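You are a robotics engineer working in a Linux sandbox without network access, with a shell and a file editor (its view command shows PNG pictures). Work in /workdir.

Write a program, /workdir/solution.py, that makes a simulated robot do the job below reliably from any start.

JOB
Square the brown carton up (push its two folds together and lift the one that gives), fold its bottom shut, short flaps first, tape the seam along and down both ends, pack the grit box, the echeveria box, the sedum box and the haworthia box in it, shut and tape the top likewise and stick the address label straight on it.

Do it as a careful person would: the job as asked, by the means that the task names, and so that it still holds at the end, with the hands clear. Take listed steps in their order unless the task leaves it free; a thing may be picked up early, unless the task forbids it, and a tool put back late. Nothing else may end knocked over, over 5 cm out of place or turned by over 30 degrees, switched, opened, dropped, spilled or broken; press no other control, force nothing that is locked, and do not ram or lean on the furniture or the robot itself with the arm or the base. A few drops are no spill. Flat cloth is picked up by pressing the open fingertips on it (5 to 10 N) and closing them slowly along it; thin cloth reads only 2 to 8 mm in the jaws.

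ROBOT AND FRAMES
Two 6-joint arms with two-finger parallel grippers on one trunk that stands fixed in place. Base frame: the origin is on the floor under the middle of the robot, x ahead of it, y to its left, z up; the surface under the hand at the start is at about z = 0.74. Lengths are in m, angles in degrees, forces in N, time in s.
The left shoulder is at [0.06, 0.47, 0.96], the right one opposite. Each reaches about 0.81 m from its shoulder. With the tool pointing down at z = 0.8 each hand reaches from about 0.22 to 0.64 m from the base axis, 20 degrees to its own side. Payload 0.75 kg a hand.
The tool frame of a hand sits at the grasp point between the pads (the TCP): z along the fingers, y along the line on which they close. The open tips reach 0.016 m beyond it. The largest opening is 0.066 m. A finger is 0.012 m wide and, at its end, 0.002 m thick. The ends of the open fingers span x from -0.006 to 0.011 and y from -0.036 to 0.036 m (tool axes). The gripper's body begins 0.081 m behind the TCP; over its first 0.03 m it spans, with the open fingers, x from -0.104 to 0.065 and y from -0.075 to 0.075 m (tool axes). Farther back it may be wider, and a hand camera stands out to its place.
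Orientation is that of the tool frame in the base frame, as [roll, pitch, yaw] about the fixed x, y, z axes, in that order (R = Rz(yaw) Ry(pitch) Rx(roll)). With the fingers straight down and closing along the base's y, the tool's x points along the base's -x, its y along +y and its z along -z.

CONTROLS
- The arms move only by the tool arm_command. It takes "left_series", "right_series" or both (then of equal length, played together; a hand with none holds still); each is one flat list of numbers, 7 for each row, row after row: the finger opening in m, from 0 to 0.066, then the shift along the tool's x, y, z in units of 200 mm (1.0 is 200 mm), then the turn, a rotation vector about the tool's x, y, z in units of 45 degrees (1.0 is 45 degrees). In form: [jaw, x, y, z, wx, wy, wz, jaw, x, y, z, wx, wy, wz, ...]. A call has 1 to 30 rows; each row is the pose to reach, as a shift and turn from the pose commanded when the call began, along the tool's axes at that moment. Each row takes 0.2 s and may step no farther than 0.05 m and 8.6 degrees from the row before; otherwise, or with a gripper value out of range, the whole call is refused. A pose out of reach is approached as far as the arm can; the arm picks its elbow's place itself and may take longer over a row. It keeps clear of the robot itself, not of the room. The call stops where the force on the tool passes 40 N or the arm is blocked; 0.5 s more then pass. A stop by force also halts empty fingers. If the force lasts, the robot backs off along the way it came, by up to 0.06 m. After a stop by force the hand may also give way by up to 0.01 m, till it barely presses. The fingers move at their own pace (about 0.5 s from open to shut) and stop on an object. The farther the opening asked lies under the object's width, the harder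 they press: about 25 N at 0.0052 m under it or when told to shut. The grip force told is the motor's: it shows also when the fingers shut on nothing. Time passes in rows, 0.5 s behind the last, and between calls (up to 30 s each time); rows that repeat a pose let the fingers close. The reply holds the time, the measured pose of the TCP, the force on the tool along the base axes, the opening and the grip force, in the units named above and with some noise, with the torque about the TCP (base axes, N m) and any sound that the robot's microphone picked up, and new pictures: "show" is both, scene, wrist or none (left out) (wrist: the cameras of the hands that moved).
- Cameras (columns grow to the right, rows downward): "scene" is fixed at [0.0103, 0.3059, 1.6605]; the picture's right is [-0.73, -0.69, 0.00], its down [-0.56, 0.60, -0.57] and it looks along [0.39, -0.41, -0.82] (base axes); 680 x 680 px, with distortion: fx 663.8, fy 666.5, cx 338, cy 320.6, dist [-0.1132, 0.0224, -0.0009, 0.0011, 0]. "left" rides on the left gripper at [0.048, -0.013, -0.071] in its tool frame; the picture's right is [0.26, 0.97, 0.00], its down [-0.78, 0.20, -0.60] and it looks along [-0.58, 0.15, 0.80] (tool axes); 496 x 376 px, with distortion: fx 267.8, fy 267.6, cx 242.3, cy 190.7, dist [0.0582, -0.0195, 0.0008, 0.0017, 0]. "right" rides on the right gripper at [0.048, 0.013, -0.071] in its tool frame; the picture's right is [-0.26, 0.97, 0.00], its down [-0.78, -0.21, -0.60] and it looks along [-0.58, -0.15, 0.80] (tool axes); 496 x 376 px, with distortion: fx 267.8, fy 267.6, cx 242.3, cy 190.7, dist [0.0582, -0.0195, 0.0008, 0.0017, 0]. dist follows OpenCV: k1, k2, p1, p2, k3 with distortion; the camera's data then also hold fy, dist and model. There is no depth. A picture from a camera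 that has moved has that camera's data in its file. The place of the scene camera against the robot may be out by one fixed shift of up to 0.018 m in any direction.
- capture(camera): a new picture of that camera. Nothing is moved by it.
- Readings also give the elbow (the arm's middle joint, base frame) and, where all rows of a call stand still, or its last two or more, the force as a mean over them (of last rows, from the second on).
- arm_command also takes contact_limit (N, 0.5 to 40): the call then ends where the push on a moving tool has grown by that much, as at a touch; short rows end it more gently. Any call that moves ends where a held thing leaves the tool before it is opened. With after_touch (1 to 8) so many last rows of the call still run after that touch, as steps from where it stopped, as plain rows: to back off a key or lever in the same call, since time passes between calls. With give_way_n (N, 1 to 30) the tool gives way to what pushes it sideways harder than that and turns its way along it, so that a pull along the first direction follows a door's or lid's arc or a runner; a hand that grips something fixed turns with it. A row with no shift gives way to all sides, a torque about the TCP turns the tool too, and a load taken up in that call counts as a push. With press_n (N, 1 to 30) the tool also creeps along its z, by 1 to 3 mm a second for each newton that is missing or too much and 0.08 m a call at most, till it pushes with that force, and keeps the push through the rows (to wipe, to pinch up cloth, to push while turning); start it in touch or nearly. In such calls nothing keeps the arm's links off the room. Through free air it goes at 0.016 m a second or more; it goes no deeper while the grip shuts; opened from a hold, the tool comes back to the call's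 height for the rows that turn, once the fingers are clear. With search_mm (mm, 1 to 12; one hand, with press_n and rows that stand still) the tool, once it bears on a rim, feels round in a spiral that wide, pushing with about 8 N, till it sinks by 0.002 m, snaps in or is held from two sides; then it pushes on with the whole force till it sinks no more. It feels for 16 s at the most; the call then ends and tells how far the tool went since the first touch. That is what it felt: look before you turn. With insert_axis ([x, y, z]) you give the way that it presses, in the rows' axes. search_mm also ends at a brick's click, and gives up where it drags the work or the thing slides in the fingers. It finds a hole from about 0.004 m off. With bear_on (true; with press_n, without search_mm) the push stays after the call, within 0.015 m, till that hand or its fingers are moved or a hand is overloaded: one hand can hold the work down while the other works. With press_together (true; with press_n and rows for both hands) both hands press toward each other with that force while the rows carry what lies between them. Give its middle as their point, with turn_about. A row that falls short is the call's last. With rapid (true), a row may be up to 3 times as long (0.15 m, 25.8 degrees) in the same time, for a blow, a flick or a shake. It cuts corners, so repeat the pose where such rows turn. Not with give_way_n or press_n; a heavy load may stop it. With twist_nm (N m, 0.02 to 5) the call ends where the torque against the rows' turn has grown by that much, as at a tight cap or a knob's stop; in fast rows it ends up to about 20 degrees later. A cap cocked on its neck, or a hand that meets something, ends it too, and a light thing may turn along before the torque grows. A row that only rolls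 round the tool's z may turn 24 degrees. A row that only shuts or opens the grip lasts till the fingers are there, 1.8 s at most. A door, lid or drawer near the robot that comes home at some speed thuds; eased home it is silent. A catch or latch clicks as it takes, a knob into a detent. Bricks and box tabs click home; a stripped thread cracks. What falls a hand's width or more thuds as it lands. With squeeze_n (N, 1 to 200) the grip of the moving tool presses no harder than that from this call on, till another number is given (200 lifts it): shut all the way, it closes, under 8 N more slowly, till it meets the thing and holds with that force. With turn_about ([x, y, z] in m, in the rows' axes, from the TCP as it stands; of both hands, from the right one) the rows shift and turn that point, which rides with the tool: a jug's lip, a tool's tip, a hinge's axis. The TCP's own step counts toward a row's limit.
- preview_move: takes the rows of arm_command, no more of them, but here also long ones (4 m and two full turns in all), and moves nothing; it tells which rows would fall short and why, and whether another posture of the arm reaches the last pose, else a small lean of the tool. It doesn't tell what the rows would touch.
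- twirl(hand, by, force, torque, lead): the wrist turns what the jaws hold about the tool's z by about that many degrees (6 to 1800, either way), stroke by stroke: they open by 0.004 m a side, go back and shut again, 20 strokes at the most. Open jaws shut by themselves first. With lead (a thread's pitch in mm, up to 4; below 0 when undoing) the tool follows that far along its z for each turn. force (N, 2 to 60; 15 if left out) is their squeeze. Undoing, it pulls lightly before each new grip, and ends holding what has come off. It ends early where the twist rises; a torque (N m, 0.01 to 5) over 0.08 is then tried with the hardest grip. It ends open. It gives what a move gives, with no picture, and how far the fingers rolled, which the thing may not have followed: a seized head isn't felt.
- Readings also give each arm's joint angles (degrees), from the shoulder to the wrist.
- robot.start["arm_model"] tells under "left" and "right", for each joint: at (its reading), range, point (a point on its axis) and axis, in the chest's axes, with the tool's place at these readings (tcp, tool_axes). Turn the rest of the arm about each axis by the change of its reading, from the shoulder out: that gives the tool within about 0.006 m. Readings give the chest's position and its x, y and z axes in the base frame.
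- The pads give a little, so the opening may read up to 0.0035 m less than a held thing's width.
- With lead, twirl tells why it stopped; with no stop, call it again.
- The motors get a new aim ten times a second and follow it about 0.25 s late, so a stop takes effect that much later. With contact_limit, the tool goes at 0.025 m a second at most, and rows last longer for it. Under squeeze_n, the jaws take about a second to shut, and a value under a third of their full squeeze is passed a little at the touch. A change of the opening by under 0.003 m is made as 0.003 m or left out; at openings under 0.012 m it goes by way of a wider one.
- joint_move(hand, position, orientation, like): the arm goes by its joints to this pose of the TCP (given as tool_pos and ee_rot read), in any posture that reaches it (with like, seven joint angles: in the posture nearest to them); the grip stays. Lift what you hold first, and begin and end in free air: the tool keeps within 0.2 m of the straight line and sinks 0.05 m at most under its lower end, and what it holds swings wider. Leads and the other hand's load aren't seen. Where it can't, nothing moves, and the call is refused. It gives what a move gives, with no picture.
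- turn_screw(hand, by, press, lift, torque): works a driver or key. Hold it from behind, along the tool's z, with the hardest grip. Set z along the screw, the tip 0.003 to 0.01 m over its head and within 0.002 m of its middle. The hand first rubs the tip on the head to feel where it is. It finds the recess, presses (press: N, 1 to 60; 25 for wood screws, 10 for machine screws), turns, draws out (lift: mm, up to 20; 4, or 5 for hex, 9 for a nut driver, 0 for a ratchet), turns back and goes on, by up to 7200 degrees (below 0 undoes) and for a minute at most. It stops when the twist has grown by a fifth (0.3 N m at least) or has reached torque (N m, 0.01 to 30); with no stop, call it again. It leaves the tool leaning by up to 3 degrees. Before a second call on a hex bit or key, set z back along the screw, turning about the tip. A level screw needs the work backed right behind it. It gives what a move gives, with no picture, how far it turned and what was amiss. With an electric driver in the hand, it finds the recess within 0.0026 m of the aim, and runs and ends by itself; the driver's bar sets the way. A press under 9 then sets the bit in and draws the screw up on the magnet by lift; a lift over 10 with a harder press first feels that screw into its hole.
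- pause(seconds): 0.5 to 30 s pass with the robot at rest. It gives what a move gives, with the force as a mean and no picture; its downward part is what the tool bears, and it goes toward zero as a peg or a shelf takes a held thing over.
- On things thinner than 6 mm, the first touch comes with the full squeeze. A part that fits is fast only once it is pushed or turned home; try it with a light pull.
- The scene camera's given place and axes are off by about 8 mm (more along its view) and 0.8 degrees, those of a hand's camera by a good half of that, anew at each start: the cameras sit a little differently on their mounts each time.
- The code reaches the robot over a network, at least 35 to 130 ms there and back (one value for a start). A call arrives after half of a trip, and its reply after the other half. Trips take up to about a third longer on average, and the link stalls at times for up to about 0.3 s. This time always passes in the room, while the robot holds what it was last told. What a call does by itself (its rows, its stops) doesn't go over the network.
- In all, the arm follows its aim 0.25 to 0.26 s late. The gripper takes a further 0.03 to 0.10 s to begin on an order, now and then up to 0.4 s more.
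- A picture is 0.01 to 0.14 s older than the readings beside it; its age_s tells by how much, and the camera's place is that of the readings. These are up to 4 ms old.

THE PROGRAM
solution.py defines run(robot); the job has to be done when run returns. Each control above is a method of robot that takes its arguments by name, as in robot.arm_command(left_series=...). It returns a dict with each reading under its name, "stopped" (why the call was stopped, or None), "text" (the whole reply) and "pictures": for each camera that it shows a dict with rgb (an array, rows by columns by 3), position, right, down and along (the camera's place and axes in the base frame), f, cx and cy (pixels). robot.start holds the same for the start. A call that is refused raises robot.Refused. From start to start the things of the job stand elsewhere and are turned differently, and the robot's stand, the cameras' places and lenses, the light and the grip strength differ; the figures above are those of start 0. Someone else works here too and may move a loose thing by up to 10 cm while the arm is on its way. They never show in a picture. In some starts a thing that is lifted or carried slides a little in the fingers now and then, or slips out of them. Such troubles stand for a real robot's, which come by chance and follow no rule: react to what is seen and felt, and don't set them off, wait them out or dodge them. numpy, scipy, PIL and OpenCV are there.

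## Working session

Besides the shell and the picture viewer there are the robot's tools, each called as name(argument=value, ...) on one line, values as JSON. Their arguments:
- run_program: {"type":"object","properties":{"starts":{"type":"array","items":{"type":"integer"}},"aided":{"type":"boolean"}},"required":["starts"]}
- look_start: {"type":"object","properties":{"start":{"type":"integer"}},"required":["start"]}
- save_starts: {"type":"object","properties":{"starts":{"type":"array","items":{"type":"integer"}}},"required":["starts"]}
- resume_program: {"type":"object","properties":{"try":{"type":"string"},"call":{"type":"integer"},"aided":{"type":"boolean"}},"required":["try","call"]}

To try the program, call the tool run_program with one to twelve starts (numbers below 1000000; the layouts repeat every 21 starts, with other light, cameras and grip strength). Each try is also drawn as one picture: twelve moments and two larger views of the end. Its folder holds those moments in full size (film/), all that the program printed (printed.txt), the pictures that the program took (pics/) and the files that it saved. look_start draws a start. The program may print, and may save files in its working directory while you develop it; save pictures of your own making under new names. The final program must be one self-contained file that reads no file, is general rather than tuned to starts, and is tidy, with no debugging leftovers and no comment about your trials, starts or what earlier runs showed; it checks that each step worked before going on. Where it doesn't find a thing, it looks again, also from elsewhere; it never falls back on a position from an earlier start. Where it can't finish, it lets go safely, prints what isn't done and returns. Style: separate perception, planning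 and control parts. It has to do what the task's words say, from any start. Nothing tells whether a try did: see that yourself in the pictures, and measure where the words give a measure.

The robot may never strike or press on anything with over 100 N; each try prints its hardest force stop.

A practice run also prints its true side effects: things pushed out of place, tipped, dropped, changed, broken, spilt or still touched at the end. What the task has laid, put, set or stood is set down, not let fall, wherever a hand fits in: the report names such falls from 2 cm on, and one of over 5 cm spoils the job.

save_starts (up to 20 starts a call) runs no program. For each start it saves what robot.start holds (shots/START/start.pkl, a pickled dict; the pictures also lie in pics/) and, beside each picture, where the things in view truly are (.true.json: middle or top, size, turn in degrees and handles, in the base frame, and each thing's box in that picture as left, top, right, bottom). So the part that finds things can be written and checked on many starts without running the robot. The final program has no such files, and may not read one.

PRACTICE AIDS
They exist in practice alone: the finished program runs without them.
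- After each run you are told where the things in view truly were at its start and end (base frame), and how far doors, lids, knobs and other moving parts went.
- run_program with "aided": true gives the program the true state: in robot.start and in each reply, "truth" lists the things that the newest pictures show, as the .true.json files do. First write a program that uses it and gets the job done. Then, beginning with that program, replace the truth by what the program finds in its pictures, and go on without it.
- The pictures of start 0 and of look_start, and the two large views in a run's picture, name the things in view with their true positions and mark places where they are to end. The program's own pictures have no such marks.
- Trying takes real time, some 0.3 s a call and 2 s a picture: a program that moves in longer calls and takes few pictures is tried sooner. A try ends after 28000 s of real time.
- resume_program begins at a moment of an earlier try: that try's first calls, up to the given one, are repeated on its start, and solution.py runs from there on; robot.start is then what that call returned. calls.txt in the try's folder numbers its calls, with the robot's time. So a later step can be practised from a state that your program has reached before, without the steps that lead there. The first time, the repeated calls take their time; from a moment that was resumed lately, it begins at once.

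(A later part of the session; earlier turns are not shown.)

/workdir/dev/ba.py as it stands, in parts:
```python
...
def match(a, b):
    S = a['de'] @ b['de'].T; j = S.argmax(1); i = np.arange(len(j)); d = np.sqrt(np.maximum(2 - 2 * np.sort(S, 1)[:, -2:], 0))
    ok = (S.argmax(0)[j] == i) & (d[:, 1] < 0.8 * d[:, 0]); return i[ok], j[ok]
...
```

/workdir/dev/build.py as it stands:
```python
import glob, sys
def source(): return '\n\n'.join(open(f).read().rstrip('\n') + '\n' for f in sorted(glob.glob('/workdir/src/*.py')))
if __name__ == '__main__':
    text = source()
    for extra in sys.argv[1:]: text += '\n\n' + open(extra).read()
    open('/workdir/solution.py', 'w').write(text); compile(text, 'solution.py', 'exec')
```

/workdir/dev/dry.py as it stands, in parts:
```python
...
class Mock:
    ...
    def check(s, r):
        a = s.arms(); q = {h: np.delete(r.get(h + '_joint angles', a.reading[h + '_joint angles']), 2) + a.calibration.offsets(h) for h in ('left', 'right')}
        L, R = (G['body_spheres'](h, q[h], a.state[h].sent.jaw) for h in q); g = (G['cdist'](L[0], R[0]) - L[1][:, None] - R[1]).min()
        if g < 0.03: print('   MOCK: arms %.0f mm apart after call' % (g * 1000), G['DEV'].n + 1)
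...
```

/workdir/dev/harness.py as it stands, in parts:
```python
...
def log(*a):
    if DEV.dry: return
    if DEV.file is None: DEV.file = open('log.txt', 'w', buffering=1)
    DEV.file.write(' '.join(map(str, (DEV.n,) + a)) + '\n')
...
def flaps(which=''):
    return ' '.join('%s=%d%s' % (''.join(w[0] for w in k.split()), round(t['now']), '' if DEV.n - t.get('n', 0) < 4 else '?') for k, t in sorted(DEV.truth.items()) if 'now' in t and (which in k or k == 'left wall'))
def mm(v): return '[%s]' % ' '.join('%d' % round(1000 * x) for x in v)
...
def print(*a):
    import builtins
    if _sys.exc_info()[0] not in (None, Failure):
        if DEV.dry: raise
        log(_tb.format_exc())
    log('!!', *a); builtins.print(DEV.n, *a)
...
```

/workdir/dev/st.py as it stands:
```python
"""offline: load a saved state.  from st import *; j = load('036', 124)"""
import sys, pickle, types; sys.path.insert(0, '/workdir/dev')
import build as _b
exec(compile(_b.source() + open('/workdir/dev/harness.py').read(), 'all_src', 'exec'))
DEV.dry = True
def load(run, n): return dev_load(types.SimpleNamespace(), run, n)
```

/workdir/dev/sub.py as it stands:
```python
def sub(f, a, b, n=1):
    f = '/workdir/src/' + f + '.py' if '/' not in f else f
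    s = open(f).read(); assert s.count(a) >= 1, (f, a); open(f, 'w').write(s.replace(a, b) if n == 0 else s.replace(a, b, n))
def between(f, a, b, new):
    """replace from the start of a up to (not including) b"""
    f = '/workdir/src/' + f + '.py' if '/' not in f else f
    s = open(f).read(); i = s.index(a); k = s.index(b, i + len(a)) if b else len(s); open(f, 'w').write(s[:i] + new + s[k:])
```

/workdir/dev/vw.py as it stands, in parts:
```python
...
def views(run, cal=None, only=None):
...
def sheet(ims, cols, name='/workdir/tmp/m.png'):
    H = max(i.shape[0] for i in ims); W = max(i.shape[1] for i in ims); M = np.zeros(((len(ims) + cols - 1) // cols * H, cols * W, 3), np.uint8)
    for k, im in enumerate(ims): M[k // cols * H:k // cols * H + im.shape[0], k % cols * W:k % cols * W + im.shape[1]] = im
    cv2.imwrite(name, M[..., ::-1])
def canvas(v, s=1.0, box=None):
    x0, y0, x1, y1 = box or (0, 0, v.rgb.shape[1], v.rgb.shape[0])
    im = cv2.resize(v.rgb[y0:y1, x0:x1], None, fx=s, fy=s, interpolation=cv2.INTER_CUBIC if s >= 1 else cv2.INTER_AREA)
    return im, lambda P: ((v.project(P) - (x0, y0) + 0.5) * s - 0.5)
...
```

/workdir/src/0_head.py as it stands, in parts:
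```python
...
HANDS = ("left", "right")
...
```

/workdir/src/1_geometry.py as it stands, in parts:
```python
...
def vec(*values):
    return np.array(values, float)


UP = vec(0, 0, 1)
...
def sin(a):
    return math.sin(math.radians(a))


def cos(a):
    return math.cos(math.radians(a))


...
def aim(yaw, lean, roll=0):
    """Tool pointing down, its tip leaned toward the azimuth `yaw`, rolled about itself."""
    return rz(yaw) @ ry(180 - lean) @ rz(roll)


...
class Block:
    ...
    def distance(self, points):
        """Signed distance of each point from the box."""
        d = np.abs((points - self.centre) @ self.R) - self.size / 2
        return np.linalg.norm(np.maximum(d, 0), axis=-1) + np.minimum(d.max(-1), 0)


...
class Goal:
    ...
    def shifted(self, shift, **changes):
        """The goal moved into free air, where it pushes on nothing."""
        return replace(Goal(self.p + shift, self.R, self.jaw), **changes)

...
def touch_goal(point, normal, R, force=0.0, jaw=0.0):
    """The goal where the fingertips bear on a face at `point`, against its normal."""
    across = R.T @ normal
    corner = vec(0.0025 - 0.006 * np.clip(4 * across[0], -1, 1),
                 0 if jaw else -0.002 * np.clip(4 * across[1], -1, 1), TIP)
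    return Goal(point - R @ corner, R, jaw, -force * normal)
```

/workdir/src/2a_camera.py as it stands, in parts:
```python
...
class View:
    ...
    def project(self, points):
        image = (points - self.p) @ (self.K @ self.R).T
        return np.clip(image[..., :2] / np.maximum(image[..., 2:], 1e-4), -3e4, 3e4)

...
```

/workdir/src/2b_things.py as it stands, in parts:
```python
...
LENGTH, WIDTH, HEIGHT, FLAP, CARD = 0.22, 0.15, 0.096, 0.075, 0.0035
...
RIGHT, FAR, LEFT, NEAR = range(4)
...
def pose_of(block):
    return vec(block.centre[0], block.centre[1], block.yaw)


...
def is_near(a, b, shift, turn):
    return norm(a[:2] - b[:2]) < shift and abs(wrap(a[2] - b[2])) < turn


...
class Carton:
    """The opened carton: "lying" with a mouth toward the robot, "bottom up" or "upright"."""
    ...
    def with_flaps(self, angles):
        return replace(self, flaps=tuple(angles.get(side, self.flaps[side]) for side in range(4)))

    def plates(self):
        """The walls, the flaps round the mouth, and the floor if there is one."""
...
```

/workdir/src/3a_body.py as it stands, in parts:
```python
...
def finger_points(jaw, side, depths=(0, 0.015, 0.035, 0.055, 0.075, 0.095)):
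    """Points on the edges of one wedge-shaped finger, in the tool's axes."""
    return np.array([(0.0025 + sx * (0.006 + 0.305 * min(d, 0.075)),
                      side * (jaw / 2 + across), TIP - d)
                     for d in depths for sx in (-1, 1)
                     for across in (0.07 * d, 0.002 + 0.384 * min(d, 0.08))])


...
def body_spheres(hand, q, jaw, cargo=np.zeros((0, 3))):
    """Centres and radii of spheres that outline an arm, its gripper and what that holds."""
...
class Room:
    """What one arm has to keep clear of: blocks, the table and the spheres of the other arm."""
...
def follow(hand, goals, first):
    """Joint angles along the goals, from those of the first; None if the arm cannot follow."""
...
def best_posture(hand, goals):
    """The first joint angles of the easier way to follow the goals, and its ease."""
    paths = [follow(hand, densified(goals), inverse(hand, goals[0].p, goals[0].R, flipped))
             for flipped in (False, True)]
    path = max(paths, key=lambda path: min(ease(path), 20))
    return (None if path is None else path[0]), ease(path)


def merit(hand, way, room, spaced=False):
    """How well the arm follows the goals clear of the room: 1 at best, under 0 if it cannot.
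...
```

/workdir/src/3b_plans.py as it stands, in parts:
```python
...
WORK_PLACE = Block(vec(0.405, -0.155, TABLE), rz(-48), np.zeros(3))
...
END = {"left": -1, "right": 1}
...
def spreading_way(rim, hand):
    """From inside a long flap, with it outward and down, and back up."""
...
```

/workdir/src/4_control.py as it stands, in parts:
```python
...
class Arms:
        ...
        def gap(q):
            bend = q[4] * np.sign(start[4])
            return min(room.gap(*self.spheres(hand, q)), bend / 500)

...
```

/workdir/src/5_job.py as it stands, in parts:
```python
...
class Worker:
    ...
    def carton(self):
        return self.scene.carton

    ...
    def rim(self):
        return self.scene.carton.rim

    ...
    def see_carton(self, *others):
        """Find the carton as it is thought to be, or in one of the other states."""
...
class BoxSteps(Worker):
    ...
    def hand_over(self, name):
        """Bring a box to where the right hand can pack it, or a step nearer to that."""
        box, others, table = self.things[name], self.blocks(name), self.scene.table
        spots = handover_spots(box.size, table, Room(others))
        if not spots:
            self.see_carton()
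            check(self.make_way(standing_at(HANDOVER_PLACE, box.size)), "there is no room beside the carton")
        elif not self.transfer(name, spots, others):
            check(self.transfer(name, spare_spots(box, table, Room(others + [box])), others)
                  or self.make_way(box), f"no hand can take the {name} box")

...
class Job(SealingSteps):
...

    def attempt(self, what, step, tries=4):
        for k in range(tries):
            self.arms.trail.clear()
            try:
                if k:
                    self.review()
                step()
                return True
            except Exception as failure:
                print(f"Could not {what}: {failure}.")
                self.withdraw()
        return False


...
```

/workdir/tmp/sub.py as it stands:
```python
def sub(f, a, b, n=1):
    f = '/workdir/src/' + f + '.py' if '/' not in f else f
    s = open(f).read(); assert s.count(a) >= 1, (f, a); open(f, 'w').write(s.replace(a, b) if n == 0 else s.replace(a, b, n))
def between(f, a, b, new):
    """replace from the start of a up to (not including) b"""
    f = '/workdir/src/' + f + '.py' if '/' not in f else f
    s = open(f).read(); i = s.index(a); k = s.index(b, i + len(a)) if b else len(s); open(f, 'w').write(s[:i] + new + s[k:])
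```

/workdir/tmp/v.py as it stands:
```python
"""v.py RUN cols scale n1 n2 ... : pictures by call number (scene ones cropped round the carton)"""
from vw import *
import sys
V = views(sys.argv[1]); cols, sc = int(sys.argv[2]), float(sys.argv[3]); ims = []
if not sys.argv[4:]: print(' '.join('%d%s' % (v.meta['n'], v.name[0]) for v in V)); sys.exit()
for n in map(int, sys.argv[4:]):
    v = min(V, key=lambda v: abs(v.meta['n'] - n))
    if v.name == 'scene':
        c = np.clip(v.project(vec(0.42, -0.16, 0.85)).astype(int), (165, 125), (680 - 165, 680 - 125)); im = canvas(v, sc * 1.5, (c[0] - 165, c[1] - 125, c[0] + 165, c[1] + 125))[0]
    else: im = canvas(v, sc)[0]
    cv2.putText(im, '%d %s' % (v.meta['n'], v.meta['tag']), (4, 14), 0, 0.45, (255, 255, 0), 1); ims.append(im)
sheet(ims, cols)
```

```bash
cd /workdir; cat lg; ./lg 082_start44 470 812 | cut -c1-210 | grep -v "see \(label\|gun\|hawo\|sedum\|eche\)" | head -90
```

```text
#!/bin/sh
# lg RUN [from] [to] : compact log
awk -v a=${2:-0} -v b=${3:-99999} '($1+0>=a && $1+0<=b) || !/^[0-9]/' /workdir/runs/$1/log.txt | grep -v "^  \|^Trace\|MOVED brown\| take_box \| put_box \| let_go " | sed -E 's/ Z\[[^]]*\]//; s/ [0-9.]+s$//; s/(b|f|l|r)(b|t)f=/\1/g; s/ +/ /g; s/fold_//; s/_flaps//; s/roller //; s/find_//; s/\. / /g; s/\[ /[/' | cut -c1-150
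471 carton [420 -165] -45.0 skew 3 flaps [80 76 88 90.] sure 1.42 | [418 -170 864] -46 b90 f90 l90 lw=92 r90
473 turn_over L e[0 -2 4] F[0 -1 2] w66 R e[1 -2 3] F[2 0 3] w0 | [418 -170 864] -46 b90 f90 l90 lw=92 r90
475 turn_over L e[-1 1 1] F[-11 14 2] w66 R e[-1 2 -2] F[14 -7 -2] w0 | [418 -169 864] -50 b90 f90 l90 lw=92 r90
477 turn_over L e[0 -1 -3] F[-3 0 -5] w66 R e[0 -1 -3] F[6 -6 -4] w0 | [444 -210 930] -50 b90 f90 l90 lw=92 r90
480 turn_over L e[3 2 -5] F[-4 2 -4] w66 R e[-1 0 -1] F[5 -6 -2] w0 | [451 -204 900] -46 b90 f90 l90 lw=92 r90
482 turn_over L e[0 1 1] F[-10 14 3] w66 R e[-2 0 1] F[2 -8 2] w0 | [448 -205 792] -46 b90 f90 l90 lw=92 r90
484 turn_over L e[2 -2 10] F[-11 16 8] w66 R e[1 -1 2] F[2 -8 4] w0 | [450 -208 790] -46 b90 f90 l90 lw=92 r90
486 turn_over L e[3 -1 -2] F[-3 0 -3] w66 R e[0 -2 -1] F[11 -7 -3] w0 | [406 -158 790] -46 b90 f90 l90 lw=92 r90
488 turn_over L e[1 0 -2] F[1 -4 -3] w66 R e[-1 1 -1] F[0 1 -3] w0 | [404 -157 790] -46 b90 f90 l90 lw=92 r90
501 carton [407 -153] -45.8 skew -2 flaps [-2 -4 -2 -0.] sure 1.82 | [404 -157 790] -46 b0 f0 l0 lw=92 r0
501 label [674 188] -75.9 sure 1.21 true [[0.673, 0.18, 0.815], -77.0]
501 see grit refit update 3 [570 279] -2.3 sure 0.94 err [-2 6] -1
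501 see grit locate update 3 [570 279] -3.4 sure 0.93 err [-2 6] -2
501 tape_share 1.0 end (-1,) views 3
501 == 6 spread the top flaps t=642
514 carton [407 -154] -45.2 skew -2 flaps [-2 -4 -2 -0.] sure 1.81 | [404 -157 790] -46 b0 f0 l0 lw=92 r0
516 spread L e[-1 -1 0] F[3 -4 1] w0 R e[1 2 2] F[1 1 2] w0 | [404 -157 790] -46 b0 f0 l0 lw=92 r0
524 spread L e[6 3 6] F[1 -7 7] w0 R e[0 -1 0] F[3 2 9] w0 | [418 -132 790] -89 b-10 f-9 l-2 lw=92 r-25
527 spread L e[0 1 -6] F[0 0 -2] w0 R e[-1 -1 -1] F[0 0 -3] w0 | [407 -147 790] -93 b-7 f-5 l-1 lw=92 r-11
539 carton [409 -144] -93.0 skew -2 flaps [0 -9 -3 -39.] sure 1.83 | [407 -147 790] -93 b-7 f-5 l-1 lw=92 r-11
539 label [673 188] -75.9 sure 1.22 true [[0.673, 0.18, 0.815], -77.0]
539 see grit refit update 3 [570 279] -3.0 sure 0.93 err [-2 6] -2
539 see grit locate update 3 [570 279] -3.0 sure 0.93 err [-2 6] -2
539 == 7 pack the grit box t=689
539 best_transfer left Grasp(turn=0, lean=0, tilt=0, offset=np.float64(-0.0)) to [400 80] 45.0
544 see grit refit shows_at 1 [573 280] -1.1 sure 0.83 err [1 7] -0
554 see grit locate find 3 [572 279] -0.4 sure 1.18 err [0 6] 1
561 surround L e[2 -2 3] F[0 0 2] w66 | [407 -147 790] -93 b-7 f-5 l-1 lw=92 r-11
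563 see grit refit shows_at 1 [572 279] -1.5 sure 1.59 err [0 6] -0
566 MOVED grit box [0.572, 0.272, 0.756] -1.0 -> [0.57, 0.274, 0.824] -1.0 tilt 1 since 565 hand 0.08
568 MOVED grit box [0.57, 0.274, 0.824] -1.0 -> [0.396, 0.073, 0.825] 44.0 tilt 0 since 567 hand 0.26
571 MOVED grit box [0.396, 0.073, 0.826] 44.0 -> [0.398, 0.072, 0.756] 44.0 tilt 0 since 570 hand 0.05
586 see grit refit shows_at 1 [398 75] 45.0 sure 1.70 err [0 3] 0
588 surround R e[-2 2 3] F[-6 -9 2] w66 | [407 -147 790] -93 b-7 f-5 l-1 lw=92 r-11
590 see grit refit shows_at 1 [398 75] 44.2 sure 1.44 err [0 3] -1
593 MOVED grit box [0.398, 0.075, 0.756] 45.0 -> [0.394, 0.067, 0.822] 44.0 tilt 1 since 592 hand 0.09
595 MOVED grit box [0.394, 0.067, 0.822] 44.0 -> [0.4, 0.079, 0.914] 44.0 tilt 7 since 594 hand 0.11
596 MOVED grit box [0.4, 0.079, 0.914] 44.0 -> [0.432, -0.046, 0.976] -24.0 tilt 14 since 595 hand 0.15
597 MOVED grit box [0.432, -0.046, 0.976] -24.0 -> [0.416, -0.183, 1.018] -90.0 tilt 25 since 596 hand 0.14
598 MOVED grit box [0.416, -0.183, 1.018] -90.0 -> [0.418, -0.182, 0.956] -92.0 tilt 18 since 597 hand 0.05
599 MOVED grit box [0.418, -0.182, 0.956] -92.0 -> [0.444, -0.193, 0.804] -91.0 tilt 19 since 598 hand 0.14
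601 MOVED grit box [0.445, -0.193, 0.804] -91.0 -> [0.46, -0.189, 0.799] -94.0 tilt 21 since 600 hand 0.03
602 !! Could not pack the grit box: the grit box does not go down to its place.
603 MOVED grit box [0.46, -0.189, 0.799] -94.0 -> [0.417, -0.184, 0.952] -94.0 tilt 16 since 602 hand 0.18
604 retrace R e[-1 -1 -2] F[1 0 -5] w44 | [407 -148 790] -93 b-7 f-5 l-1 lw=92 r-11
606 MOVED grit box [0.417, -0.184, 0.952] -94.0 -> [0.427, -0.053, 0.977] -26.0 tilt 15 since 605 hand 0.14
607 MOVED grit box [0.427, -0.053, 0.977] -26.0 -> [0.396, 0.073, 1.008] 42.0 tilt 19 since 606 hand 0.13
608 MOVED grit box [0.396, 0.073, 1.008] 42.0 -> [0.391, 0.065, 0.832] 43.0 tilt 4 since 607 hand 0.16
612 lower R e[1 1 6] F[-2 -4 0] w44 | [407 -148 790] -93 b-7 f-5 l-1 lw=92 r-11
614 lower R e[0 1 4] F[-4 -7 -1] w44 | [407 -148 790] -93 b-7 f-5 l-1 lw=92 r-11
616 lower R e[0 2 6] F[-3 -4 0] w44 | [407 -148 790] -93 b-7 f-5 l-1 lw=92 r-11
618 lower R e[-1 1 3] F[-6 -8 -1] w44 | [407 -148 790] -93 b-7 f-5 l-1 lw=92 r-11
620 lower R e[-1 1 4] F[-5 -10 -1] w44 | [407 -148 790] -93 b-7 f-5 l-1 lw=92 r-11
622 lower R e[-2 1 3] F[-5 -9 0] w44 | [407 -148 790] -93 b-7 f-5 l-1 lw=92 r-11
624 lower R e[-2 1 3] F[-6 -10 0] w44 | [407 -148 790] -93 b-7 f-5 l-1 lw=92 r-11
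626 lower R e[-2 1 2] F[-6 -10 0] w44 | [407 -148 790] -93 b-7 f-5 l-1 lw=92 r-11
628 lower R e[-3 1 4] F[-6 -9 1] w44 | [407 -148 790] -93 b-7 f-5 l-1 lw=92 r-11
630 lower R e[-2 2 4] F[-5 -10 0] w44 | [407 -148 790] -93 b-7 f-5 l-1 lw=92 r-11
647 carton [409 -144] -93.4 skew -2 flaps [0 -8 -3 -37.] sure 1.84 | [407 -148 790] -93 b-7 f-5 l-1 lw=92 r-11
647 label [673 188] -75.9 sure 1.23 true [[0.673, 0.18, 0.815], -77.0]
647 best_transfer left Grasp(turn=0, lean=0, tilt=0, offset=np.float64(-0.0)) to [400 80] 45.0
651 see grit refit shows_at 1 [398 79] 43.5 sure 1.15 err [2 5] -0
653 surround L e[1 -3 2] F[1 -1 1] w66 | [407 -148 790] -93 b-7 f-5 l-1 lw=92 r-11?
655 see grit refit shows_at 1 [398 80] 43.9 sure 1.47 err [2 6] -0
658 MOVED grit box [0.396, 0.074, 0.756] 44.0 -> [0.396, 0.076, 0.827] 44.0 tilt 1 since 657 hand 0.09
663 MOVED grit box [0.397, 0.076, 0.829] 45.0 -> [0.397, 0.076, 0.756] 46.0 tilt 0 since 662 hand 0.06
678 see grit refit shows_at 1 [398 79] 46.1 sure 1.67 err [1 3] 0
680 surround R e[-3 3 2] F[-7 -10 2] w66 | [407 -148 790] -93 b-7 f-5 l-1 lw=92 r-11
682 see grit refit shows_at 1 [398 79] 45.8 sure 1.40 err [1 3] -0
685 MOVED grit box [0.396, 0.078, 0.756] 46.0 -> [0.392, 0.07, 0.823] 46.0 tilt 1 since 684 hand 0.09
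687 MOVED grit box [0.392, 0.07, 0.823] 46.0 -> [0.398, 0.082, 0.914] 46.0 tilt 7 since 686 hand 0.11
688 MOVED grit box [0.398, 0.082, 0.914] 46.0 -> [0.431, -0.043, 0.972] -22.0 tilt 15 since 687 hand 0.15
689 MOVED grit box [0.431, -0.043, 0.972] -22.0 -> [0.418, -0.18, 1.013] -89.0 tilt 27 since 688 hand 0.14
690 MOVED grit box [0.418, -0.18, 1.013] -89.0 -> [0.419, -0.18, 0.95] -90.0 tilt 20 since 689 hand 0.04
691 MOVED grit box [0.419, -0.18, 0.95] -90.0 -> [0.446, -0.192, 0.799] -90.0 tilt 21 since 690 hand 0.13
693 MOVED grit box [0.446, -0.192, 0.799] -90.0 -> [0.462, -0.188, 0.794] -94.0 tilt 22 since 692 hand 0.03
694 !! Could not pack the grit box: the grit box does not go down to its place.
695 MOVED grit box [0.462, -0.188, 0.794] -94.0 -> [0.42, -0.183, 0.945] -94.0 tilt 17 since 694 hand 0.18
696 retrace R e[1 -2 -3] F[0 0 -5] w44 | [407 -148 790] -93 b-7 f0 l-1 lw=92 r-11
698 MOVED grit box [0.42, -0.183, 0.946] -94.0 -> [0.429, -0.049, 0.973] -26.0 tilt 15 since 697 hand 0.15
699 MOVED grit box [0.429, -0.049, 0.973] -26.0 -> [0.397, 0.076, 1.003] 43.0 tilt 17 since 698 hand 0.13
700 MOVED grit box [0.397, 0.076, 1.003] 43.0 -> [0.392, 0.068, 0.829] 44.0 tilt 2 since 699 hand 0.15
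704 lower R e[3 2 8] F[0 -2 1] w44 | [407 -148 790] -93 b-7 f0 l-1 lw=92 r-11
706 lower R e[2 0 5] F[-4 -8 0] w44 | [407 -148 790] -93 b-7 f0 l-1 lw=92 r-11
708 lower R e[2 1 5] F[-4 -5 0] w44 | [407 -148 790] -93 b-7 f0 l-1 lw=92 r-11
710 lower R e[0 0 3] F[-5 -9 -2] w44 | [407 -148 790] -93 b-7 f0 l-1 lw=92 r-11
712 lower R e[1 1 6] F[-4 -5 0] w44 | [407 -148 790] -93 b-7 f0 l-1 lw=92 r-11
714 lower R e[0 1 4] F[-6 -10 -1] w44 | [407 -148 790] -93 b-7 f0 l-1 lw=92 r-11
716 lower R e[-1 0 3] F[-6 -9 0] w44 | [407 -148 790] -93 b-7 f0 l-1 lw=92 r-11
718 lower R e[-1 1 3] F[-6 -11 -1] w44 | [407 -148 790] -93 b-7 f0 l-1 lw=92 r-11
```

```bash
cd /workdir && grep -n "def spreading_way" -A32 src/3b_plans.py; sed -n 10,25p src/3b_plans.py
```

```text
399:def spreading_way(rim, hand):
400-    """From inside a long flap, with it outward and down, and back up."""
401-    side, most = -END[hand], 45 if hand == "left" else 72
402-    R = aim(rim.yaw + 5, 45, 30) if hand == "left" else aim(rim.yaw + 180, 20, -90)
403-
404-    def at(angle, away=0.0):
405-        normal = rim.way(0, -side * cos(angle), sin(angle))
406-        reach = np.interp(angle, (0, 60), (0.062, 0.052))
407-        point = rim.at(0.015, side * (WIDTH / 2 + reach * sin(angle)), reach * cos(angle))
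408-        return touch_goal(point + normal * (CARD / 2 + away), normal, R,
409-                          0 if away else np.interp(angle, (0, 24), (0, 6)))
410-
411-    return ([at(0, 0.016).shifted(0.05 * UP), at(0, 0.016)]
412-            + [at(angle) for angle in np.linspace(0, most, 7)]
413-            + [at(0.4 * most, 0.01), at(0.4 * most, 0.01).shifted(0.06 * UP)])
414-
415-
416-LABEL_SIDE, LABEL_BITE = 0.035, 0.013
417-
418-
419-def label_ways(label, rim, roll, twist):
420-    """The left hand's ways to pinch the label's free end, peel it off, and lay it on a flap.
421-    The fingers come at that end askew by the twist."""
422-    R = aim(twist, 76, roll)
423-
424-    def at_feeder(back, rise, jaw):
425-        return tip_goal(label.at(0, LABEL_BITE - 0.05 - back, rise), label.R @ rz(90) @ R, jaw)
426-
427-    def at_carton(back, rise, dip, jaw=0.0):
428-        return tip_goal(rim.at(LABEL_BITE - 0.05 - back, LABEL_SIDE, CARD + rise),
429-                        rim.R @ ry(dip - 14) @ R, jaw)
430-
431-    return {"enter": [at_feeder(0.05, 0.03, 0.035), at_feeder(0.03, 0.002, 0.035),
    "right": [(65, 35, 55, -10, 90, 0), (60, 45, 55, -60, 85, 30), (35, 45, 65, 70, 60, 50),
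              (60, 40, 55, 120, -75, 50), (25, -10, 145, 145, 20, -20), (-20, 15, 95, 75, 75, 0),
              (20, 5, 105, -15, 25, 5), (65, 0, 125, -125, 20, -70), (40, 40, 55, -145, -55, 140)]}
OVERVIEWS = [("right", 0.46, -0.22, 20, 60, 0.38), ("right", 0.5, -0.48, 45, 55, 0.36),
             ("right", 0.46, -0.55, -10, 65, 0.35), ("left", 0.46, -0.1, -45, 50, 0.42),
             ("left", 0.5, 0.14, -25, 65, 0.36), ("left", 0.38, 0.28, -15, 70, 0.36)]
PARKED = {"left": vec(-5, -20, 105, 0, 85, -5), "right": vec(-5, -20, 105, 0, 85, -5)}
WORK_PLACE = Block(vec(0.405, -0.155, TABLE), rz(-48), np.zeros(3))
WORK_AREA = [Block(WORK_PLACE.centre, WORK_PLACE.R, vec(0.25, 0.22, 0.2)),
             Block(vec(0.29, -0.01, TABLE), np.eye(3), vec(0.12, 0.12, 0.2))]
GUN_CENTRE, GUN_WEIGHT, GUN_GIVE = vec(0.03, 0, 0), 3.8, 6.3
SPREAD_FLAPS = (0, -25, 0, -40)
END = {"left": -1, "right": 1}


def viewpoint(target, azimuth, dip, distance, off=46):
```

```bash
cd /workdir && cat > tmp/v2.py <<'E'
"""v2.py RUN cols scale n1 n2 ... : like v.py, loading only those"""
from vw import *
import sys
N = list(map(int, sys.argv[4:])); V = views(sys.argv[1], only=lambda m: min(abs(m['n'] - n) for n in N) < 3); cols, sc = int(sys.argv[2]), float(sys.argv[3]); ims = []
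for n in N:
    v = min(V, key=lambda v: abs(v.meta['n'] - n))
    if v.name == 'scene':
        c = np.clip(v.project(vec(0.42, -0.16, 0.85)).astype(int), (165, 125), (680 - 165, 680 - 125)); im = canvas(v, sc * 1.5, (c[0] - 165, c[1] - 125, c[0] + 165, c[1] + 125))[0]
    else: im = canvas(v, sc)[0]
    cv2.putText(im, '%d %s' % (v.meta['n'], v.meta['tag']), (4, 14), 0, 0.45, (255, 255, 0), 1); ims.append(im)
sheet(ims, cols)
E
./py - <<'E'
import pickle
M = pickle.load(open('/workdir/runs/082_start44/views.pkl','rb'))[1]
print([(m['n'], m['name'][0]) for m in M if 505 < m['n'] < 541])
E
./py tmp/v2.py 082_start44 3 0.9 512 513 516 524 527 532 538 539 2>&1 | tail -3; grep -h " spread" runs/08[2]_start*/log.txt runs/078*/log.txt | grep -v "==" | cut -c1-140 | sed -E 's/ Z\[[^]]*\]//; s/(b|f|l|r)(b|t)f=/\1/g' | awk 'NR%3==2'
```

```text
[(512, 'l'), (513, 'r'), (514, 's'), (516, 's'), (524, 's'), (527, 's'), (532, 'l'), (538, 'r'), (539, 's')]
524 spread_flaps L e[6 3 6] F[1 -7 7] w0 R e[0 -1 0] F[3 2 9] w0 | [418 -132 790] -89 b-10 f-9 l-2 lw=92 r-25
546 spread_flaps L e[0 0 4] F[1 -9 4] w0 R e[-2 -1 -1] F[1 2 7] w0 | [412 -152 790] -46 b-75 f-43 l0 lw=92 r0
597 spread_flaps L e[-1 0 3] F[-1 -7 5] w0 R e[0 0 2] F[1 1 8] w0 | [412 -144 790] -46 b-69 f-43 l0 lw=92 r0
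500 spread_flaps L e[1 0 7] F[-2 -2 5] w0 R e[-2 -1 0] F[2 1 8] w0 | [407 -147 790] -46 b-72 f-42 l0 lw=92 r0
596 spread_flaps L e[-2 -2 4] F[-2 -8 5] w0 R e[-2 -2 0] F[1 1 8] w0 | [398 -158 790] -47 b-72 f-36 l1 lw=92 r1
500 spread_flaps L e[-1 -1 5] F[-6 0 3] w0 R e[-3 -1 -1] F[1 2 7] w0 | [416 -144 790] -46 b-75 f-41 l0 lw=92 r0
573 spread_flaps L e[14 13 0] F[3 -8 4] w0 R e[1 1 2] F[4 3 10] w0 | [404 -147 790] -50 b-61 f-58 l1 lw=92 r1
594 spread_flaps L e[-1 1 -1] F[-5 -3 5] w0 R e[-2 -1 -1] F[2 2 6] w0 | [408 -151 790] -46 b-76 f-47 l0 lw=92 r0
650 spread_flaps L e[1 2 0] F[0 -8 4] w0 R e[-2 -1 -1] F[0 1 8] w0 | [404 -154 790] -46 b-76 f-48 l5 lw=92 r0
557 spread_flaps L e[-2 -3 6] F[-1 -8 5] w0 R e[-2 -1 1] F[1 1 7] w0 | [408 -149 790] -45 b-73 f-37 l0 lw=92 r0
561 spread_flaps L e[-1 -2 6] F[-1 -9 6] w0 R e[-1 0 1] F[1 2 8] w0 | [416 -154 790] -48 b-72 f-35 l0 lw=92 r0
518 spread_flaps L e[-1 -1 5] F[-3 -7 4] w0 R e[-1 -1 0] F[3 1 7] w0 | [404 -156 790] -47 b-72 f-41 l0 lw=92 r0
549 spread_flaps L e[0 -1 5] F[-2 -6 5] w0 R e[-2 -1 0] F[0 2 8] w0 | [416 -149 790] -46 b-70 f-37 l1 lw=92 r1
522 spread_flaps L e[2 2 0] F[0 -8 5] w0 R e[-1 -2 1] F[-1 0 8] w0 | [413 -142 790] -46 b-72 f-50 l0 lw=92 r0
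535 spread_flaps L e[-5 -5 5] F[-1 -9 5] w0 R e[-2 -1 -1] F[1 1 7] w0 | [392 -164 790] -47 b-74 f-32 l0 lw=92 r0
745 spread_flaps L e[-1 -1 5] F[-1 -6 5] w0 R e[-1 0 0] F[1 1 8] w0 | [406 -151 790] -46 b-74 f-41 l0 lw=92 r0
```

View /workdir/tmp/m.png

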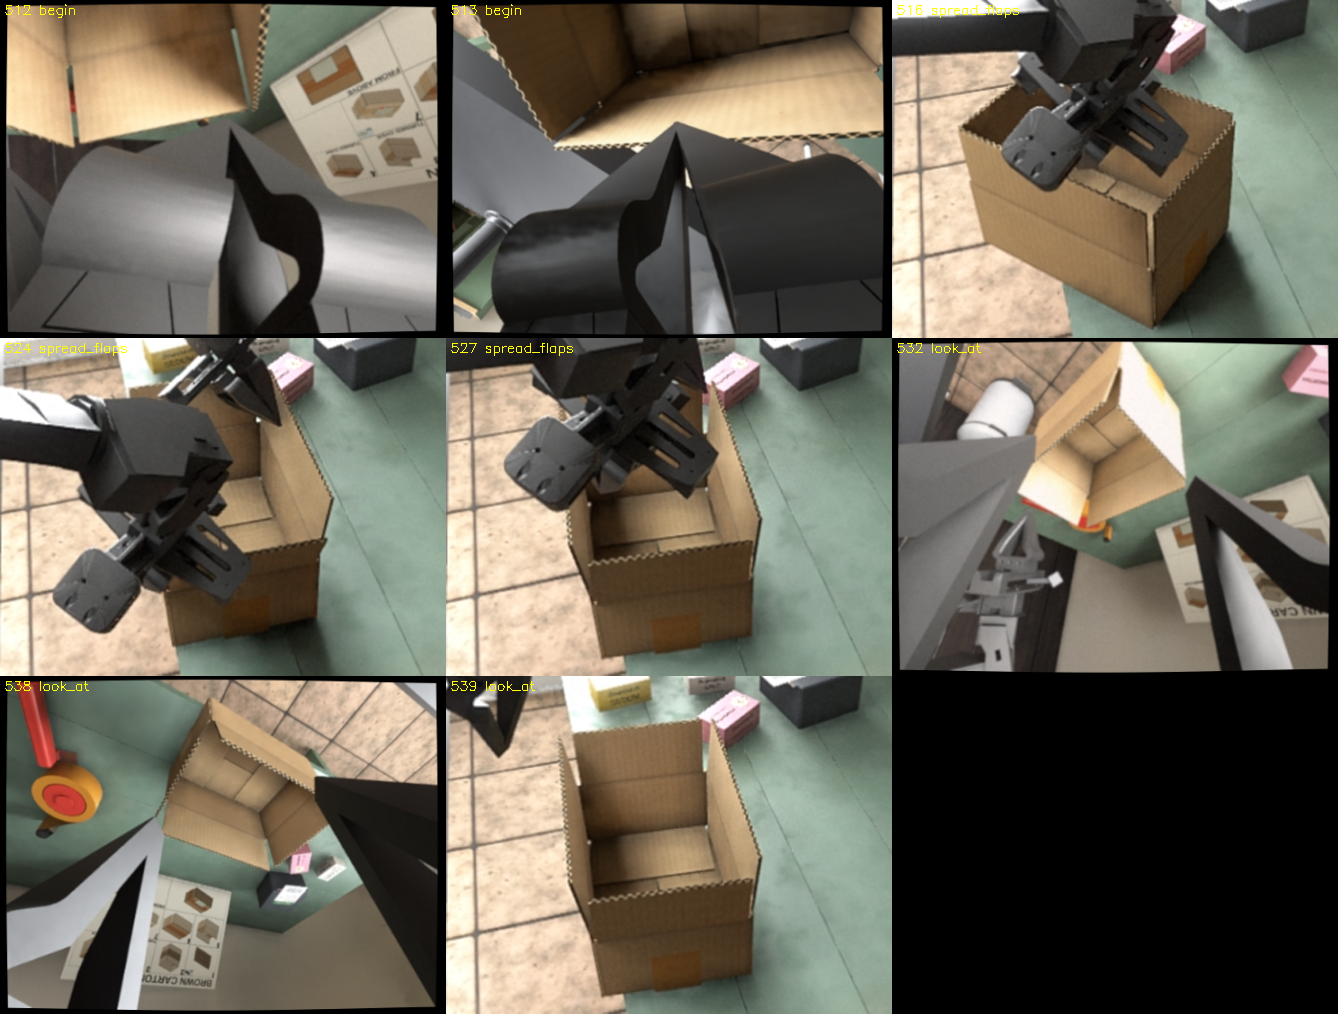

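```bash
cd /workdir && cat > tmp/sp.py <<'E'
from st import *
import builtins; print = builtins.print
c = Carton("upright", pose_of(WORK_PLACE)); rim = c.rim
for hand, side in (('left', FAR), ('right', NEAR)):
    way = spreading_way(rim, hand); most = 45 if hand == 'left' else 72
    print(hand, 'merit', merit(hand, way, Room([])), best_posture(hand, way)[1])
    for g, a in zip(way[2:9], np.linspace(0, most, 7)):
        P = g.p + np.vstack([np.linspace(e[:, None], e[None], 6).reshape(-1, 3) for s in (-1, 1) for e in finger_points(0, s, np.linspace(0, 0.06, 61)).reshape(-1, 4, 3)]) @ g.R.T
        d = c.with_flaps({side: -a}).plates()[4 + side].distance(P); k = d.argmin()
        near = P[d < d[k] + 0.001]
        print('  %3d gap %.1f at %s  x range %s' % (a, 1000 * d[k], mm((P[k] - rim.centre) @ rim.R), mm([f(((near - rim.centre) @ rim.R)[:, 0]) for f in (min, max)])))
E
./py tmp/sp.py; for f in runs/082*/log.txt runs/078*/log.txt; do awk '/== 6/{p=1} /== 7/{p=0} p && /find_carton/' $f | tail -1 | sed -E 's/ Z\[[^]]*\]//; s/(b|f|l|r)(b|t)f=/\1/g; s/ +/ /g' | cut -c1-130; done
```

```text
left merit 1 10.916161051441264
    0 gap 85.4 at [23 68 69]  x range [22 23]
    7 gap 85.4 at [23 76 68]  x range [22 23]
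   15 gap 86.0 at [23 83 65]  x range [22 23]
   22 gap 87.1 at [23 90 62]  x range [21 23]
   30 gap 88.6 at [23 97 58]  x range [21 23]
   37 gap 90.2 at [22 100 52]  x range [21 23]
   45 gap 91.6 at [22 103 46]  x range [21 23]
right merit 0.9960383983533916 9.960383983533916
    0 gap 121.1 at [13 -57 77]  x range [13 14]
   12 gap 120.6 at [12 -73 77]  x range [12 13]
   24 gap 120.1 at [12 -78 78]  x range [11 12]
   36 gap 120.0 at [11 -85 81]  x range [11 11]
   48 gap 120.1 at [10 -90 82]  x range [10 11]
   60 gap 120.2 at [10 -92 82]  x range [10 11]
   72 gap 120.4 at [10 -94 83]  x range [10 10]
539 find_carton [409 -144] -93.0 skew -2 flaps [ 0. -9. -3. -39.] sure 1.83 | [407 -147 790] -93 b-7 f-5 l-1 lw=92 r-11 0.5s
561 find_carton [415 -147] -45.6 skew -2 flaps [ -2. -28. -1. -44.] sure 1.98 | [418 -149 790] -46 b-43 f-24 l0 lw=92 r0 0.6s
612 find_carton [413 -144] -45.8 skew -3 flaps [ -2. -27. -1. -41.] sure 1.96 | [416 -142 790] -46 b-40 f-24 l0 lw=92 r0 0.5s
515 find_carton [418 -142] -45.6 skew -2 flaps [ -2. -24. -2. -42.] sure 1.86 | [411 -144 790] -45 b-41 f-23 l0 lw=92 r0 0.4s
611 find_carton [414 -146] -45.6 skew -2 flaps [ 0. -24. -0. -42.] sure 1.95 | [403 -154 790] -47 b-41 f-19 l1 lw=92 r1 0.3s
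515 find_carton [417 -143] -46.5 skew -2 flaps [ -2. -25. -2. -44.] sure 1.69 | [423 -139 790] -46 b-43 f-22 l0 lw=92 r0 0.7s
588 find_carton [401 -148] -50.4 skew -1 flaps [ 0. -34. 0. -38.] sure 1.82 | [403 -147 790] -50 b-35 f-32 l1 lw=92 r1 0.5s
609 find_carton [411 -148] -45.9 skew -2 flaps [ -2. -30. -2. -52.] sure 1.73 | [410 -149 790] -45 b-43 f-28 l0 lw=92 r0 0.4s
665 find_carton [408 -155] -45.0 skew -2 flaps [ -2. -33. 2. -44.] sure 1.99 | [408 -152 790] -44 b-43 f-29 l5 lw=92 r0 0.4s
572 find_carton [414 -150] -45.4 skew -2 flaps [ -0. -25. -2. -43.] sure 1.83 | [414 -144 790] -45 b-42 f-20 l0 lw=92 r0 0.9s
576 find_carton [414 -148] -45.6 skew -3 flaps [ 0. -25. -2. -40.] sure 1.92 | [421 -151 790] -46 b-41 f-19 l0 lw=92 r0 0.5s
533 find_carton [410 -150] -45.8 skew -2 flaps [ 0. -26. -2. -41.] sure 1.96 | [408 -152 790] -46 b-41 f-22 l0 lw=92 r0 0.5s
564 find_carton [416 -148] -45.8 skew -2 flaps [ -1. -27. -58. -44.] sure 1.56 | [420 -145 790] -45 b-40 f-20 l1 lw=92 r1 0.3s
537 find_carton [418 -142] -45.8 skew -3 flaps [ -2. -32. -2. -42.] sure 1.88 | [416 -140 790] -45 b-41 f-30 l0 lw=92 r0 0.4s
550 find_carton [410 -150] -45.4 skew -2 flaps [ -2. -21. -2. -42.] sure 1.85 | [399 -157 790] -46 b-42 f-16 l0 lw=92 r0 0.4s
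760 find_carton [414 -148] -46.3 skew -4 flaps [ -3. -30. -2. -46.] sure 1.67 | [412 -147 790] -46 b-42 f-22 l0 lw=92 r0 0.7s
```

```bash
cd /workdir && sed -i 's/plates()\[4 + side\]/plates()[side - 4]/' tmp/sp.py && ./py tmp/sp.py; grep -n "def shifting_way" -B1 -A22 src/3b_plans.py
```

```text
left merit 1 10.916161051441264
    0 gap -1.7 at [8 75 67]  x range [-6 13]
    7 gap -1.7 at [6 84 67]  x range [-6 13]
   15 gap -1.7 at [6 92 65]  x range [-6 12]
   22 gap -1.7 at [5 101 63]  x range [-3 10]
   30 gap -0.7 at [-3 111 65]  x range [-3 15]
   37 gap -0.0 at [15 108 45]  x range [4 15]
   45 gap 0.0 at [15 112 40]  x range [11 15]
right merit 0.9960383983533916 9.960383983533916
    0 gap -1.7 at [17 -75 67]  x range [13 23]
   12 gap -1.7 at [24 -90 71]  x range [13 28]
   24 gap -0.1 at [16 -97 53]  x range [12 29]
   36 gap -0.1 at [15 -107 46]  x range [12 18]
   48 gap -0.0 at [15 -114 37]  x range [12 16]
   60 gap -0.0 at [15 -119 28]  x range [12 16]
   72 gap 0.0 at [15 -124 18]  x range [12 16]
346-
347:def shifting_way(hand, pose, place, room):
348-    """The shut fingers on an end wall, sliding the carton to its place against the other hand."""
349-    def way(twist, lean, roll):
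350-        def at(pose, away=0.0):
351-            carton = standing_at(pose, vec(LENGTH, WIDTH, HEIGHT))
352-            return touch_goal(carton.at(END[hand] * (LENGTH / 2 + CARD + away), 0, 0.005),
353-                              carton.way(END[hand], 0, 0),
354-                              aim(carton.yaw + 90 + 90 * END[hand] + twist, lean, roll), 0 if away else 6)
355-
356-        return [at(pose, 0.03).shifted(0.05 * UP), at(pose, 0.012), at(pose), at(place),
357-                at(place, 0.012), at(place, 0.03).shifted(0.05 * UP)]
358-
359-    return max((way(*how) for how in itertools.product((0, -30, 30), (55, 45), (0, 180))),
360-               key=lambda way: merit(hand, way, room))
361-
362-
363-def end_viewpoint(rim, room):
364-    """A pose from which the right hand sees the right end wall; None if there is none."""
365-    goals = (viewpoint(rim.at(LENGTH / 2, 0, -0.03), rim.yaw + turn, dip, distance, 24)
366-             for dip in (40, 52) for turn in (145, 130) for distance in (0.3, 0.24))
367-    return next((goal for goal in goals if merit("right", [goal], room) >= 1), None)
368-
369-
```

```bash
cd /workdir && cat > tmp/sp2.py <<'E'
from st import *
import builtins; print = builtins.print
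c = Carton("upright", pose_of(WORK_PLACE)); rim = c.rim
def way(hand, x, R):
    side, most = -END[hand], 45 if hand == "left" else 72
    def at(angle, away=0.0):
        normal = rim.way(0, -side * cos(angle), sin(angle))
        reach = np.interp(angle, (0, 60), (0.062, 0.052))
        point = rim.at(x, side * (WIDTH / 2 + reach * sin(angle)), reach * cos(angle))
        return touch_goal(point + normal * (CARD / 2 + away), normal, R, 0)
    return ([at(0, 0.016).shifted(0.05 * UP), at(0, 0.016)] + [at(angle) for angle in np.linspace(0, most, 7)] + [at(0.4 * most, 0.01), at(0.4 * most, 0.01).shifted(0.06 * UP)])
for xl, xr in ((0.015, 0.015), (0.025, 0.005), (0.022, 0.002), (0.018, -0.002), (0.03, 0.005)):
    W = dict(left=way('left', xl, aim(rim.yaw + 5, 45, 30)), right=way('right', xr, aim(rim.yaw + 180, 20, -90))); Q = {}
    for h in HANDS:
        q, e = best_posture(h, W[h]); Q[h] = follow(h, W[h], q); print(h, '%.1f' % e, end=' ')
    shorts = Room([c.plates()[k - 4] for k in (RIGHT, LEFT)])
    print(xl, xr, mm([Room([], body_spheres('right', b, 0)).gap(*body_spheres('left', a, 0), table=False) + 0.015 for a, b in zip(Q['left'], Q['right'])]), [mm([min(shorts.gap(*body_spheres(h, q, 0)) for q in Q[h])]) for h in HANDS])
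E
./py tmp/sp2.py
```

```text
left 10.9 right 10.0 0.015 0.015 [21 21 36 42 54 68 81 92 102 46 46] ['[15]', '[34]']
left -1.2 right 10.1 0.025 0.005 [16 16 23 31 47 63 75 82 90 37 37] ['[24]', '[34]']
left 4.3 right 10.1 0.022 0.002 [16 16 23 31 47 63 75 82 90 37 37] ['[21]', '[34]']
left 9.3 right 10.2 0.018 -0.002 [16 16 23 31 47 63 75 82 90 37 37] ['[18]', '[36]']
left -inf right 10.1 Traceback (most recent call last):
  File "/workdir/tmp/sp2.py", line 17, in <module>
    print(xl, xr, mm([Room([], body_spheres('right', b, 0)).gap(*body_spheres('left', a, 0), table=False) + 0.015 for a, b in zip(Q['left'], Q['right'])]), [mm([min(shorts.gap(*body_spheres(h, q, 0)) for q in Q[h])]) for h in HANDS])
                                                                                                                              ~~~^^^^^^^^^^^^^^^^^^^^^^^
TypeError: 'NoneType' object is not iterable
```

```bash
cd /workdir && cat > tmp/mv.py <<'E'
import re, glob, numpy as np
for f in sorted(glob.glob('/workdir/runs/0[78]*/log.txt')):
    stage = ''; L = open(f).read().split('\n')
    for i, l in enumerate(L):
        if ' == ' in l: stage = l.split('==')[1][:24]
        m = re.match(r'(\d+) +MOVED (.*?) (\[.*?\]) (\S+) -> (\[.*?\]) (\S+) tilt (\S+) since (\d+) hand (\S+)', l)
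        if not m: continue
        a, b = np.array(eval(m[3])), np.array(eval(m[5]))
        if 'box' in m[2] and a[2] < 0.762 and b[2] < 0.762 and int(m[1]) - int(m[8]) < 4 or 'gun' in m[2] and a[2] < 0.772 and b[2] < 0.772 and int(m[1]) - int(m[8]) < 6 or m[2] == 'brown carton' and abs(a[2] - b[2]) < 0.002 and float(m[9]) > 0.2 and int(m[1]) - int(m[8]) < 6:
            print(f[14:25], stage, m[1], m[2], a[:2], '->', b[:2], 'hand', m[9], 'since', m[8])
E
python3 tmp/mv.py 2>&1 | head -40 || ./py tmp/mv.py | head -40
```

```text
075_start20  10 pack the haworthia b 737 haworthia box [0.361 0.239] -> [0.337 0.181] hand 0.09 since 736
075_start4/  4 shut and tape the bot 427 red tape gun [ 0.549 -0.522] -> [ 0.553 -0.545] hand 0.08 since 426
075_start7/  9 pack the sedum box t= 626 sedum box [0.347 0.193] -> [0.368 0.265] hand 0.02 since 625
076_start12  8 pack the echeveria bo 706 echeveria box [0.345 0.069] -> [0.4   0.049] hand 0.04 since 705
076_start8/  8 pack the echeveria bo 667 echeveria box [0.333 0.046] -> [0.383 0.126] hand 0.02 since 666
076_start9/  7 pack the grit box t=7 553 grit box [0.593 0.194] -> [0.62  0.255] hand 0.03 since 552
077_start14  1 square the carton up  207 haworthia box [0.547 0.096] -> [0.566 0.147] hand 0.09 since 206
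078_start13  1 square the carton up  217 grit box [ 0.618 -0.058] -> [ 0.643 -0.104] hand 0.04 since 216
078_start14  1 square the carton up  157 echeveria box [0.421 0.079] -> [0.362 0.112] hand 0.09 since 156
078_start18  8 pack the echeveria bo 591 echeveria box [0.353 0.228] -> [0.335 0.31 ] hand 0.09 since 590
082_start53  7 pack the grit box t=7 617 grit box [0.469 0.316] -> [0.489 0.244] hand 0.02 since 616
082_start75  7 pack the grit box t=7 614 grit box [0.367 0.151] -> [0.381 0.083] hand 0.03 since 613
```

```bash
cd /workdir && ./py - <<'E'
from sub import *
sub('3b_plans', '''    side, most = -END[hand], 45 if hand == "left" else 72
''', '''    side, most, x = (1, 45, 0.016) if hand == "left" else (-1, 72, -0.002)
''')
sub('3b_plans', 'point = rim.at(0.015, side * (WIDTH / 2 + reach', 'point = rim.at(x, side * (WIDTH / 2 + reach')
sub('3b_plans', '''    """From inside a long flap, with it outward and down, and back up."""
''', '''    """From inside a long flap, with it outward and down, and back up.
    The leaning fingers meet the two flaps opposite each other, so that the carton does not turn."""
''')
sub('5_job', '''        self.see_carton()
        check(self.carton.flaps[FAR] < -8 and''', '''        self.see_carton()
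        check(is_near(self.carton.pose, pose_of(WORK_PLACE), 0.045, 15), "the carton has slid round")
        check(self.carton.flaps[FAR] < -13 and''')
sub('5_job', 'tries=4):', 'tries=6):')
E
grep -n "def squaring_place" -B32 -A50 src/3b_plans.py
```

```text
37-    return next((goal for goal in goals if merit(hand, [goal], room) >= 1), None)
38-
39-
40-def easiest(hand, ways):
41-    return max(ways, key=lambda way: best_posture(hand, way)[1])
42-
43-
44-def goals_of(legs, hand):
45-    """A motion is a list of legs; each holds a speed and the goals of the hands that move."""
46-    return [goal for leg in legs for goal in leg.get(hand, [])]
47-
48-
49-def lower_wall(flat):
50-    """The middle of the long wall that the flat carton lies on."""
51-    return Block(flat.at(-WIDTH / 2, 0, -FLAT[2] / 2), flat.R, np.zeros(3))
52-
53-
54-def squaring_lane(base):
55-    """The room that the carton and the left hand take up while it is squared."""
56-    return [Block(base.at(0.04, 0, 0), base.R, vec(0.44, 0.26, 0.2)),
57-            Block(base.at(-0.215, 0, 0), base.R, vec(0.1, 0.12, 0.2))]
58-
59-
60-def slide_track(flat, place):
61-    return [standing_at(pose, FLAT) for pose in np.linspace(pose_of(flat), pose_of(place), 4)[1:]]
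62-
63-
64-def clash(blocks, others, margin):
65-    return any(block.distance(other.lattice(0.02)).min() < margin
66-               for block in blocks for other in others)
67-
68-
69:def squaring_place(flat, fixtures, boxes, effort):
70-    """The flat carton's best place for squaring: in both hands' reach, clear of the fixtures,
71-    near to where it lies, and with few boxes to be put aside. None if there is none.
72-    Any shift at all has to be worth the `effort`, a length."""
73-    def cost(place):
74-        x, y, yaw = pose_of(lower_wall(place))
75-        shift = norm(place.centre - flat.centre) + abs(place.yaw - flat.yaw) / 700
76-        awkward = max(0, abs(x - 0.425) - 0.02) + max(0, abs(y + 0.15) - 0.04)
77-        awkward += max(0, abs(yaw + 80) - 12) / 500
78-        return (shift + effort * (shift > 0) + 5 * awkward
79-                + 0.05 * sum(clash(squaring_lane(lower_wall(place)), [box], 0) for box in boxes))
80-
81-    def is_clear(place):
82-        base, room = lower_wall(place), Room(fixtures)
83-        leaning = Carton("lying", pose_of(base) - 0.075 * base.R[:, 0], 45).plates()
84-        return (not clash(slide_track(flat, place), fixtures, 0.004 * (place is not flat))
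85-                and not clash(leaning + [standing_at(pose_of(base), vec(0.27, FLAT[1], 0.15))],
86-                              fixtures, 0.004)
87-                and all(merit(hand, [goal.shifted(0.016 * UP) for goal in way], room, True) > 0.5
88-                        for hand, way in (("left", [fold_stop(base, angle=angle) for angle in (0, 90)]),
89-                                          ("right", [fold_pusher(base, 0.278, 0, 0)]))))
90-
91-    places = [standing_at((*(vec(x, y, 0) + rz(yaw)[:, 0] * WIDTH / 2)[:2], yaw), FLAT)
92-              for x, y, yaw in grid_points(np.arange(0.405, 0.47, 0.015),
93-                                           np.arange(-0.2, -0.07, 0.015), range(-98, -59, 6))]
94-    return next(filter(is_clear, sorted([flat] + places, key=cost)), None)
95-
96-
97-def sliding_ways(flat, place, room):
98-    """The open fingertips pressing on the flat carton and drawing it to its place.
99-    It takes both hands to turn it; the right one alone does where the left one has no room."""
100-    def way(along, across, turn, lean):
101-        def on(block, force, rise=0.0):
102-            return touch_goal(block.at(along, across, 0.002 + rise), UP, aim(block.yaw + turn, lean),
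103-                              force, OPEN)
104-
105-        return [on(flat, 0, 0.08), on(flat, 0, 0.015), on(flat, 0), on(flat, 8),
106-                on(place, 8), on(place, 0), on(place, 0, 0.08)]
107-
108-    def best(hand, *choices):
109-        return max(((merit(hand, [goal.shifted(0.01 * UP) for goal in goals], room), goals)
110-                    for goals in itertools.starmap(way, itertools.product(*choices))),
111-                   key=lambda rated: rated[0])
112-
113-    fit, left = best("left", (-0.12, -0.15), (0, -0.07), (20, 0, 45), (40, 25))
114-    right = best("right", (0.06, 0.03) if fit > 0 else (0.012,), (0, -0.035), (90,), (0, 10, 20))[1]
115-    return {"left": left, "right": right} if fit > 0 else {"right": right}
116-
117-
118-def fold_stop(base, force=0.0, jaw=0.0037, angle=0):
119-    """The left fingers on the table as a stop for the left fold. They stand so far apart
```

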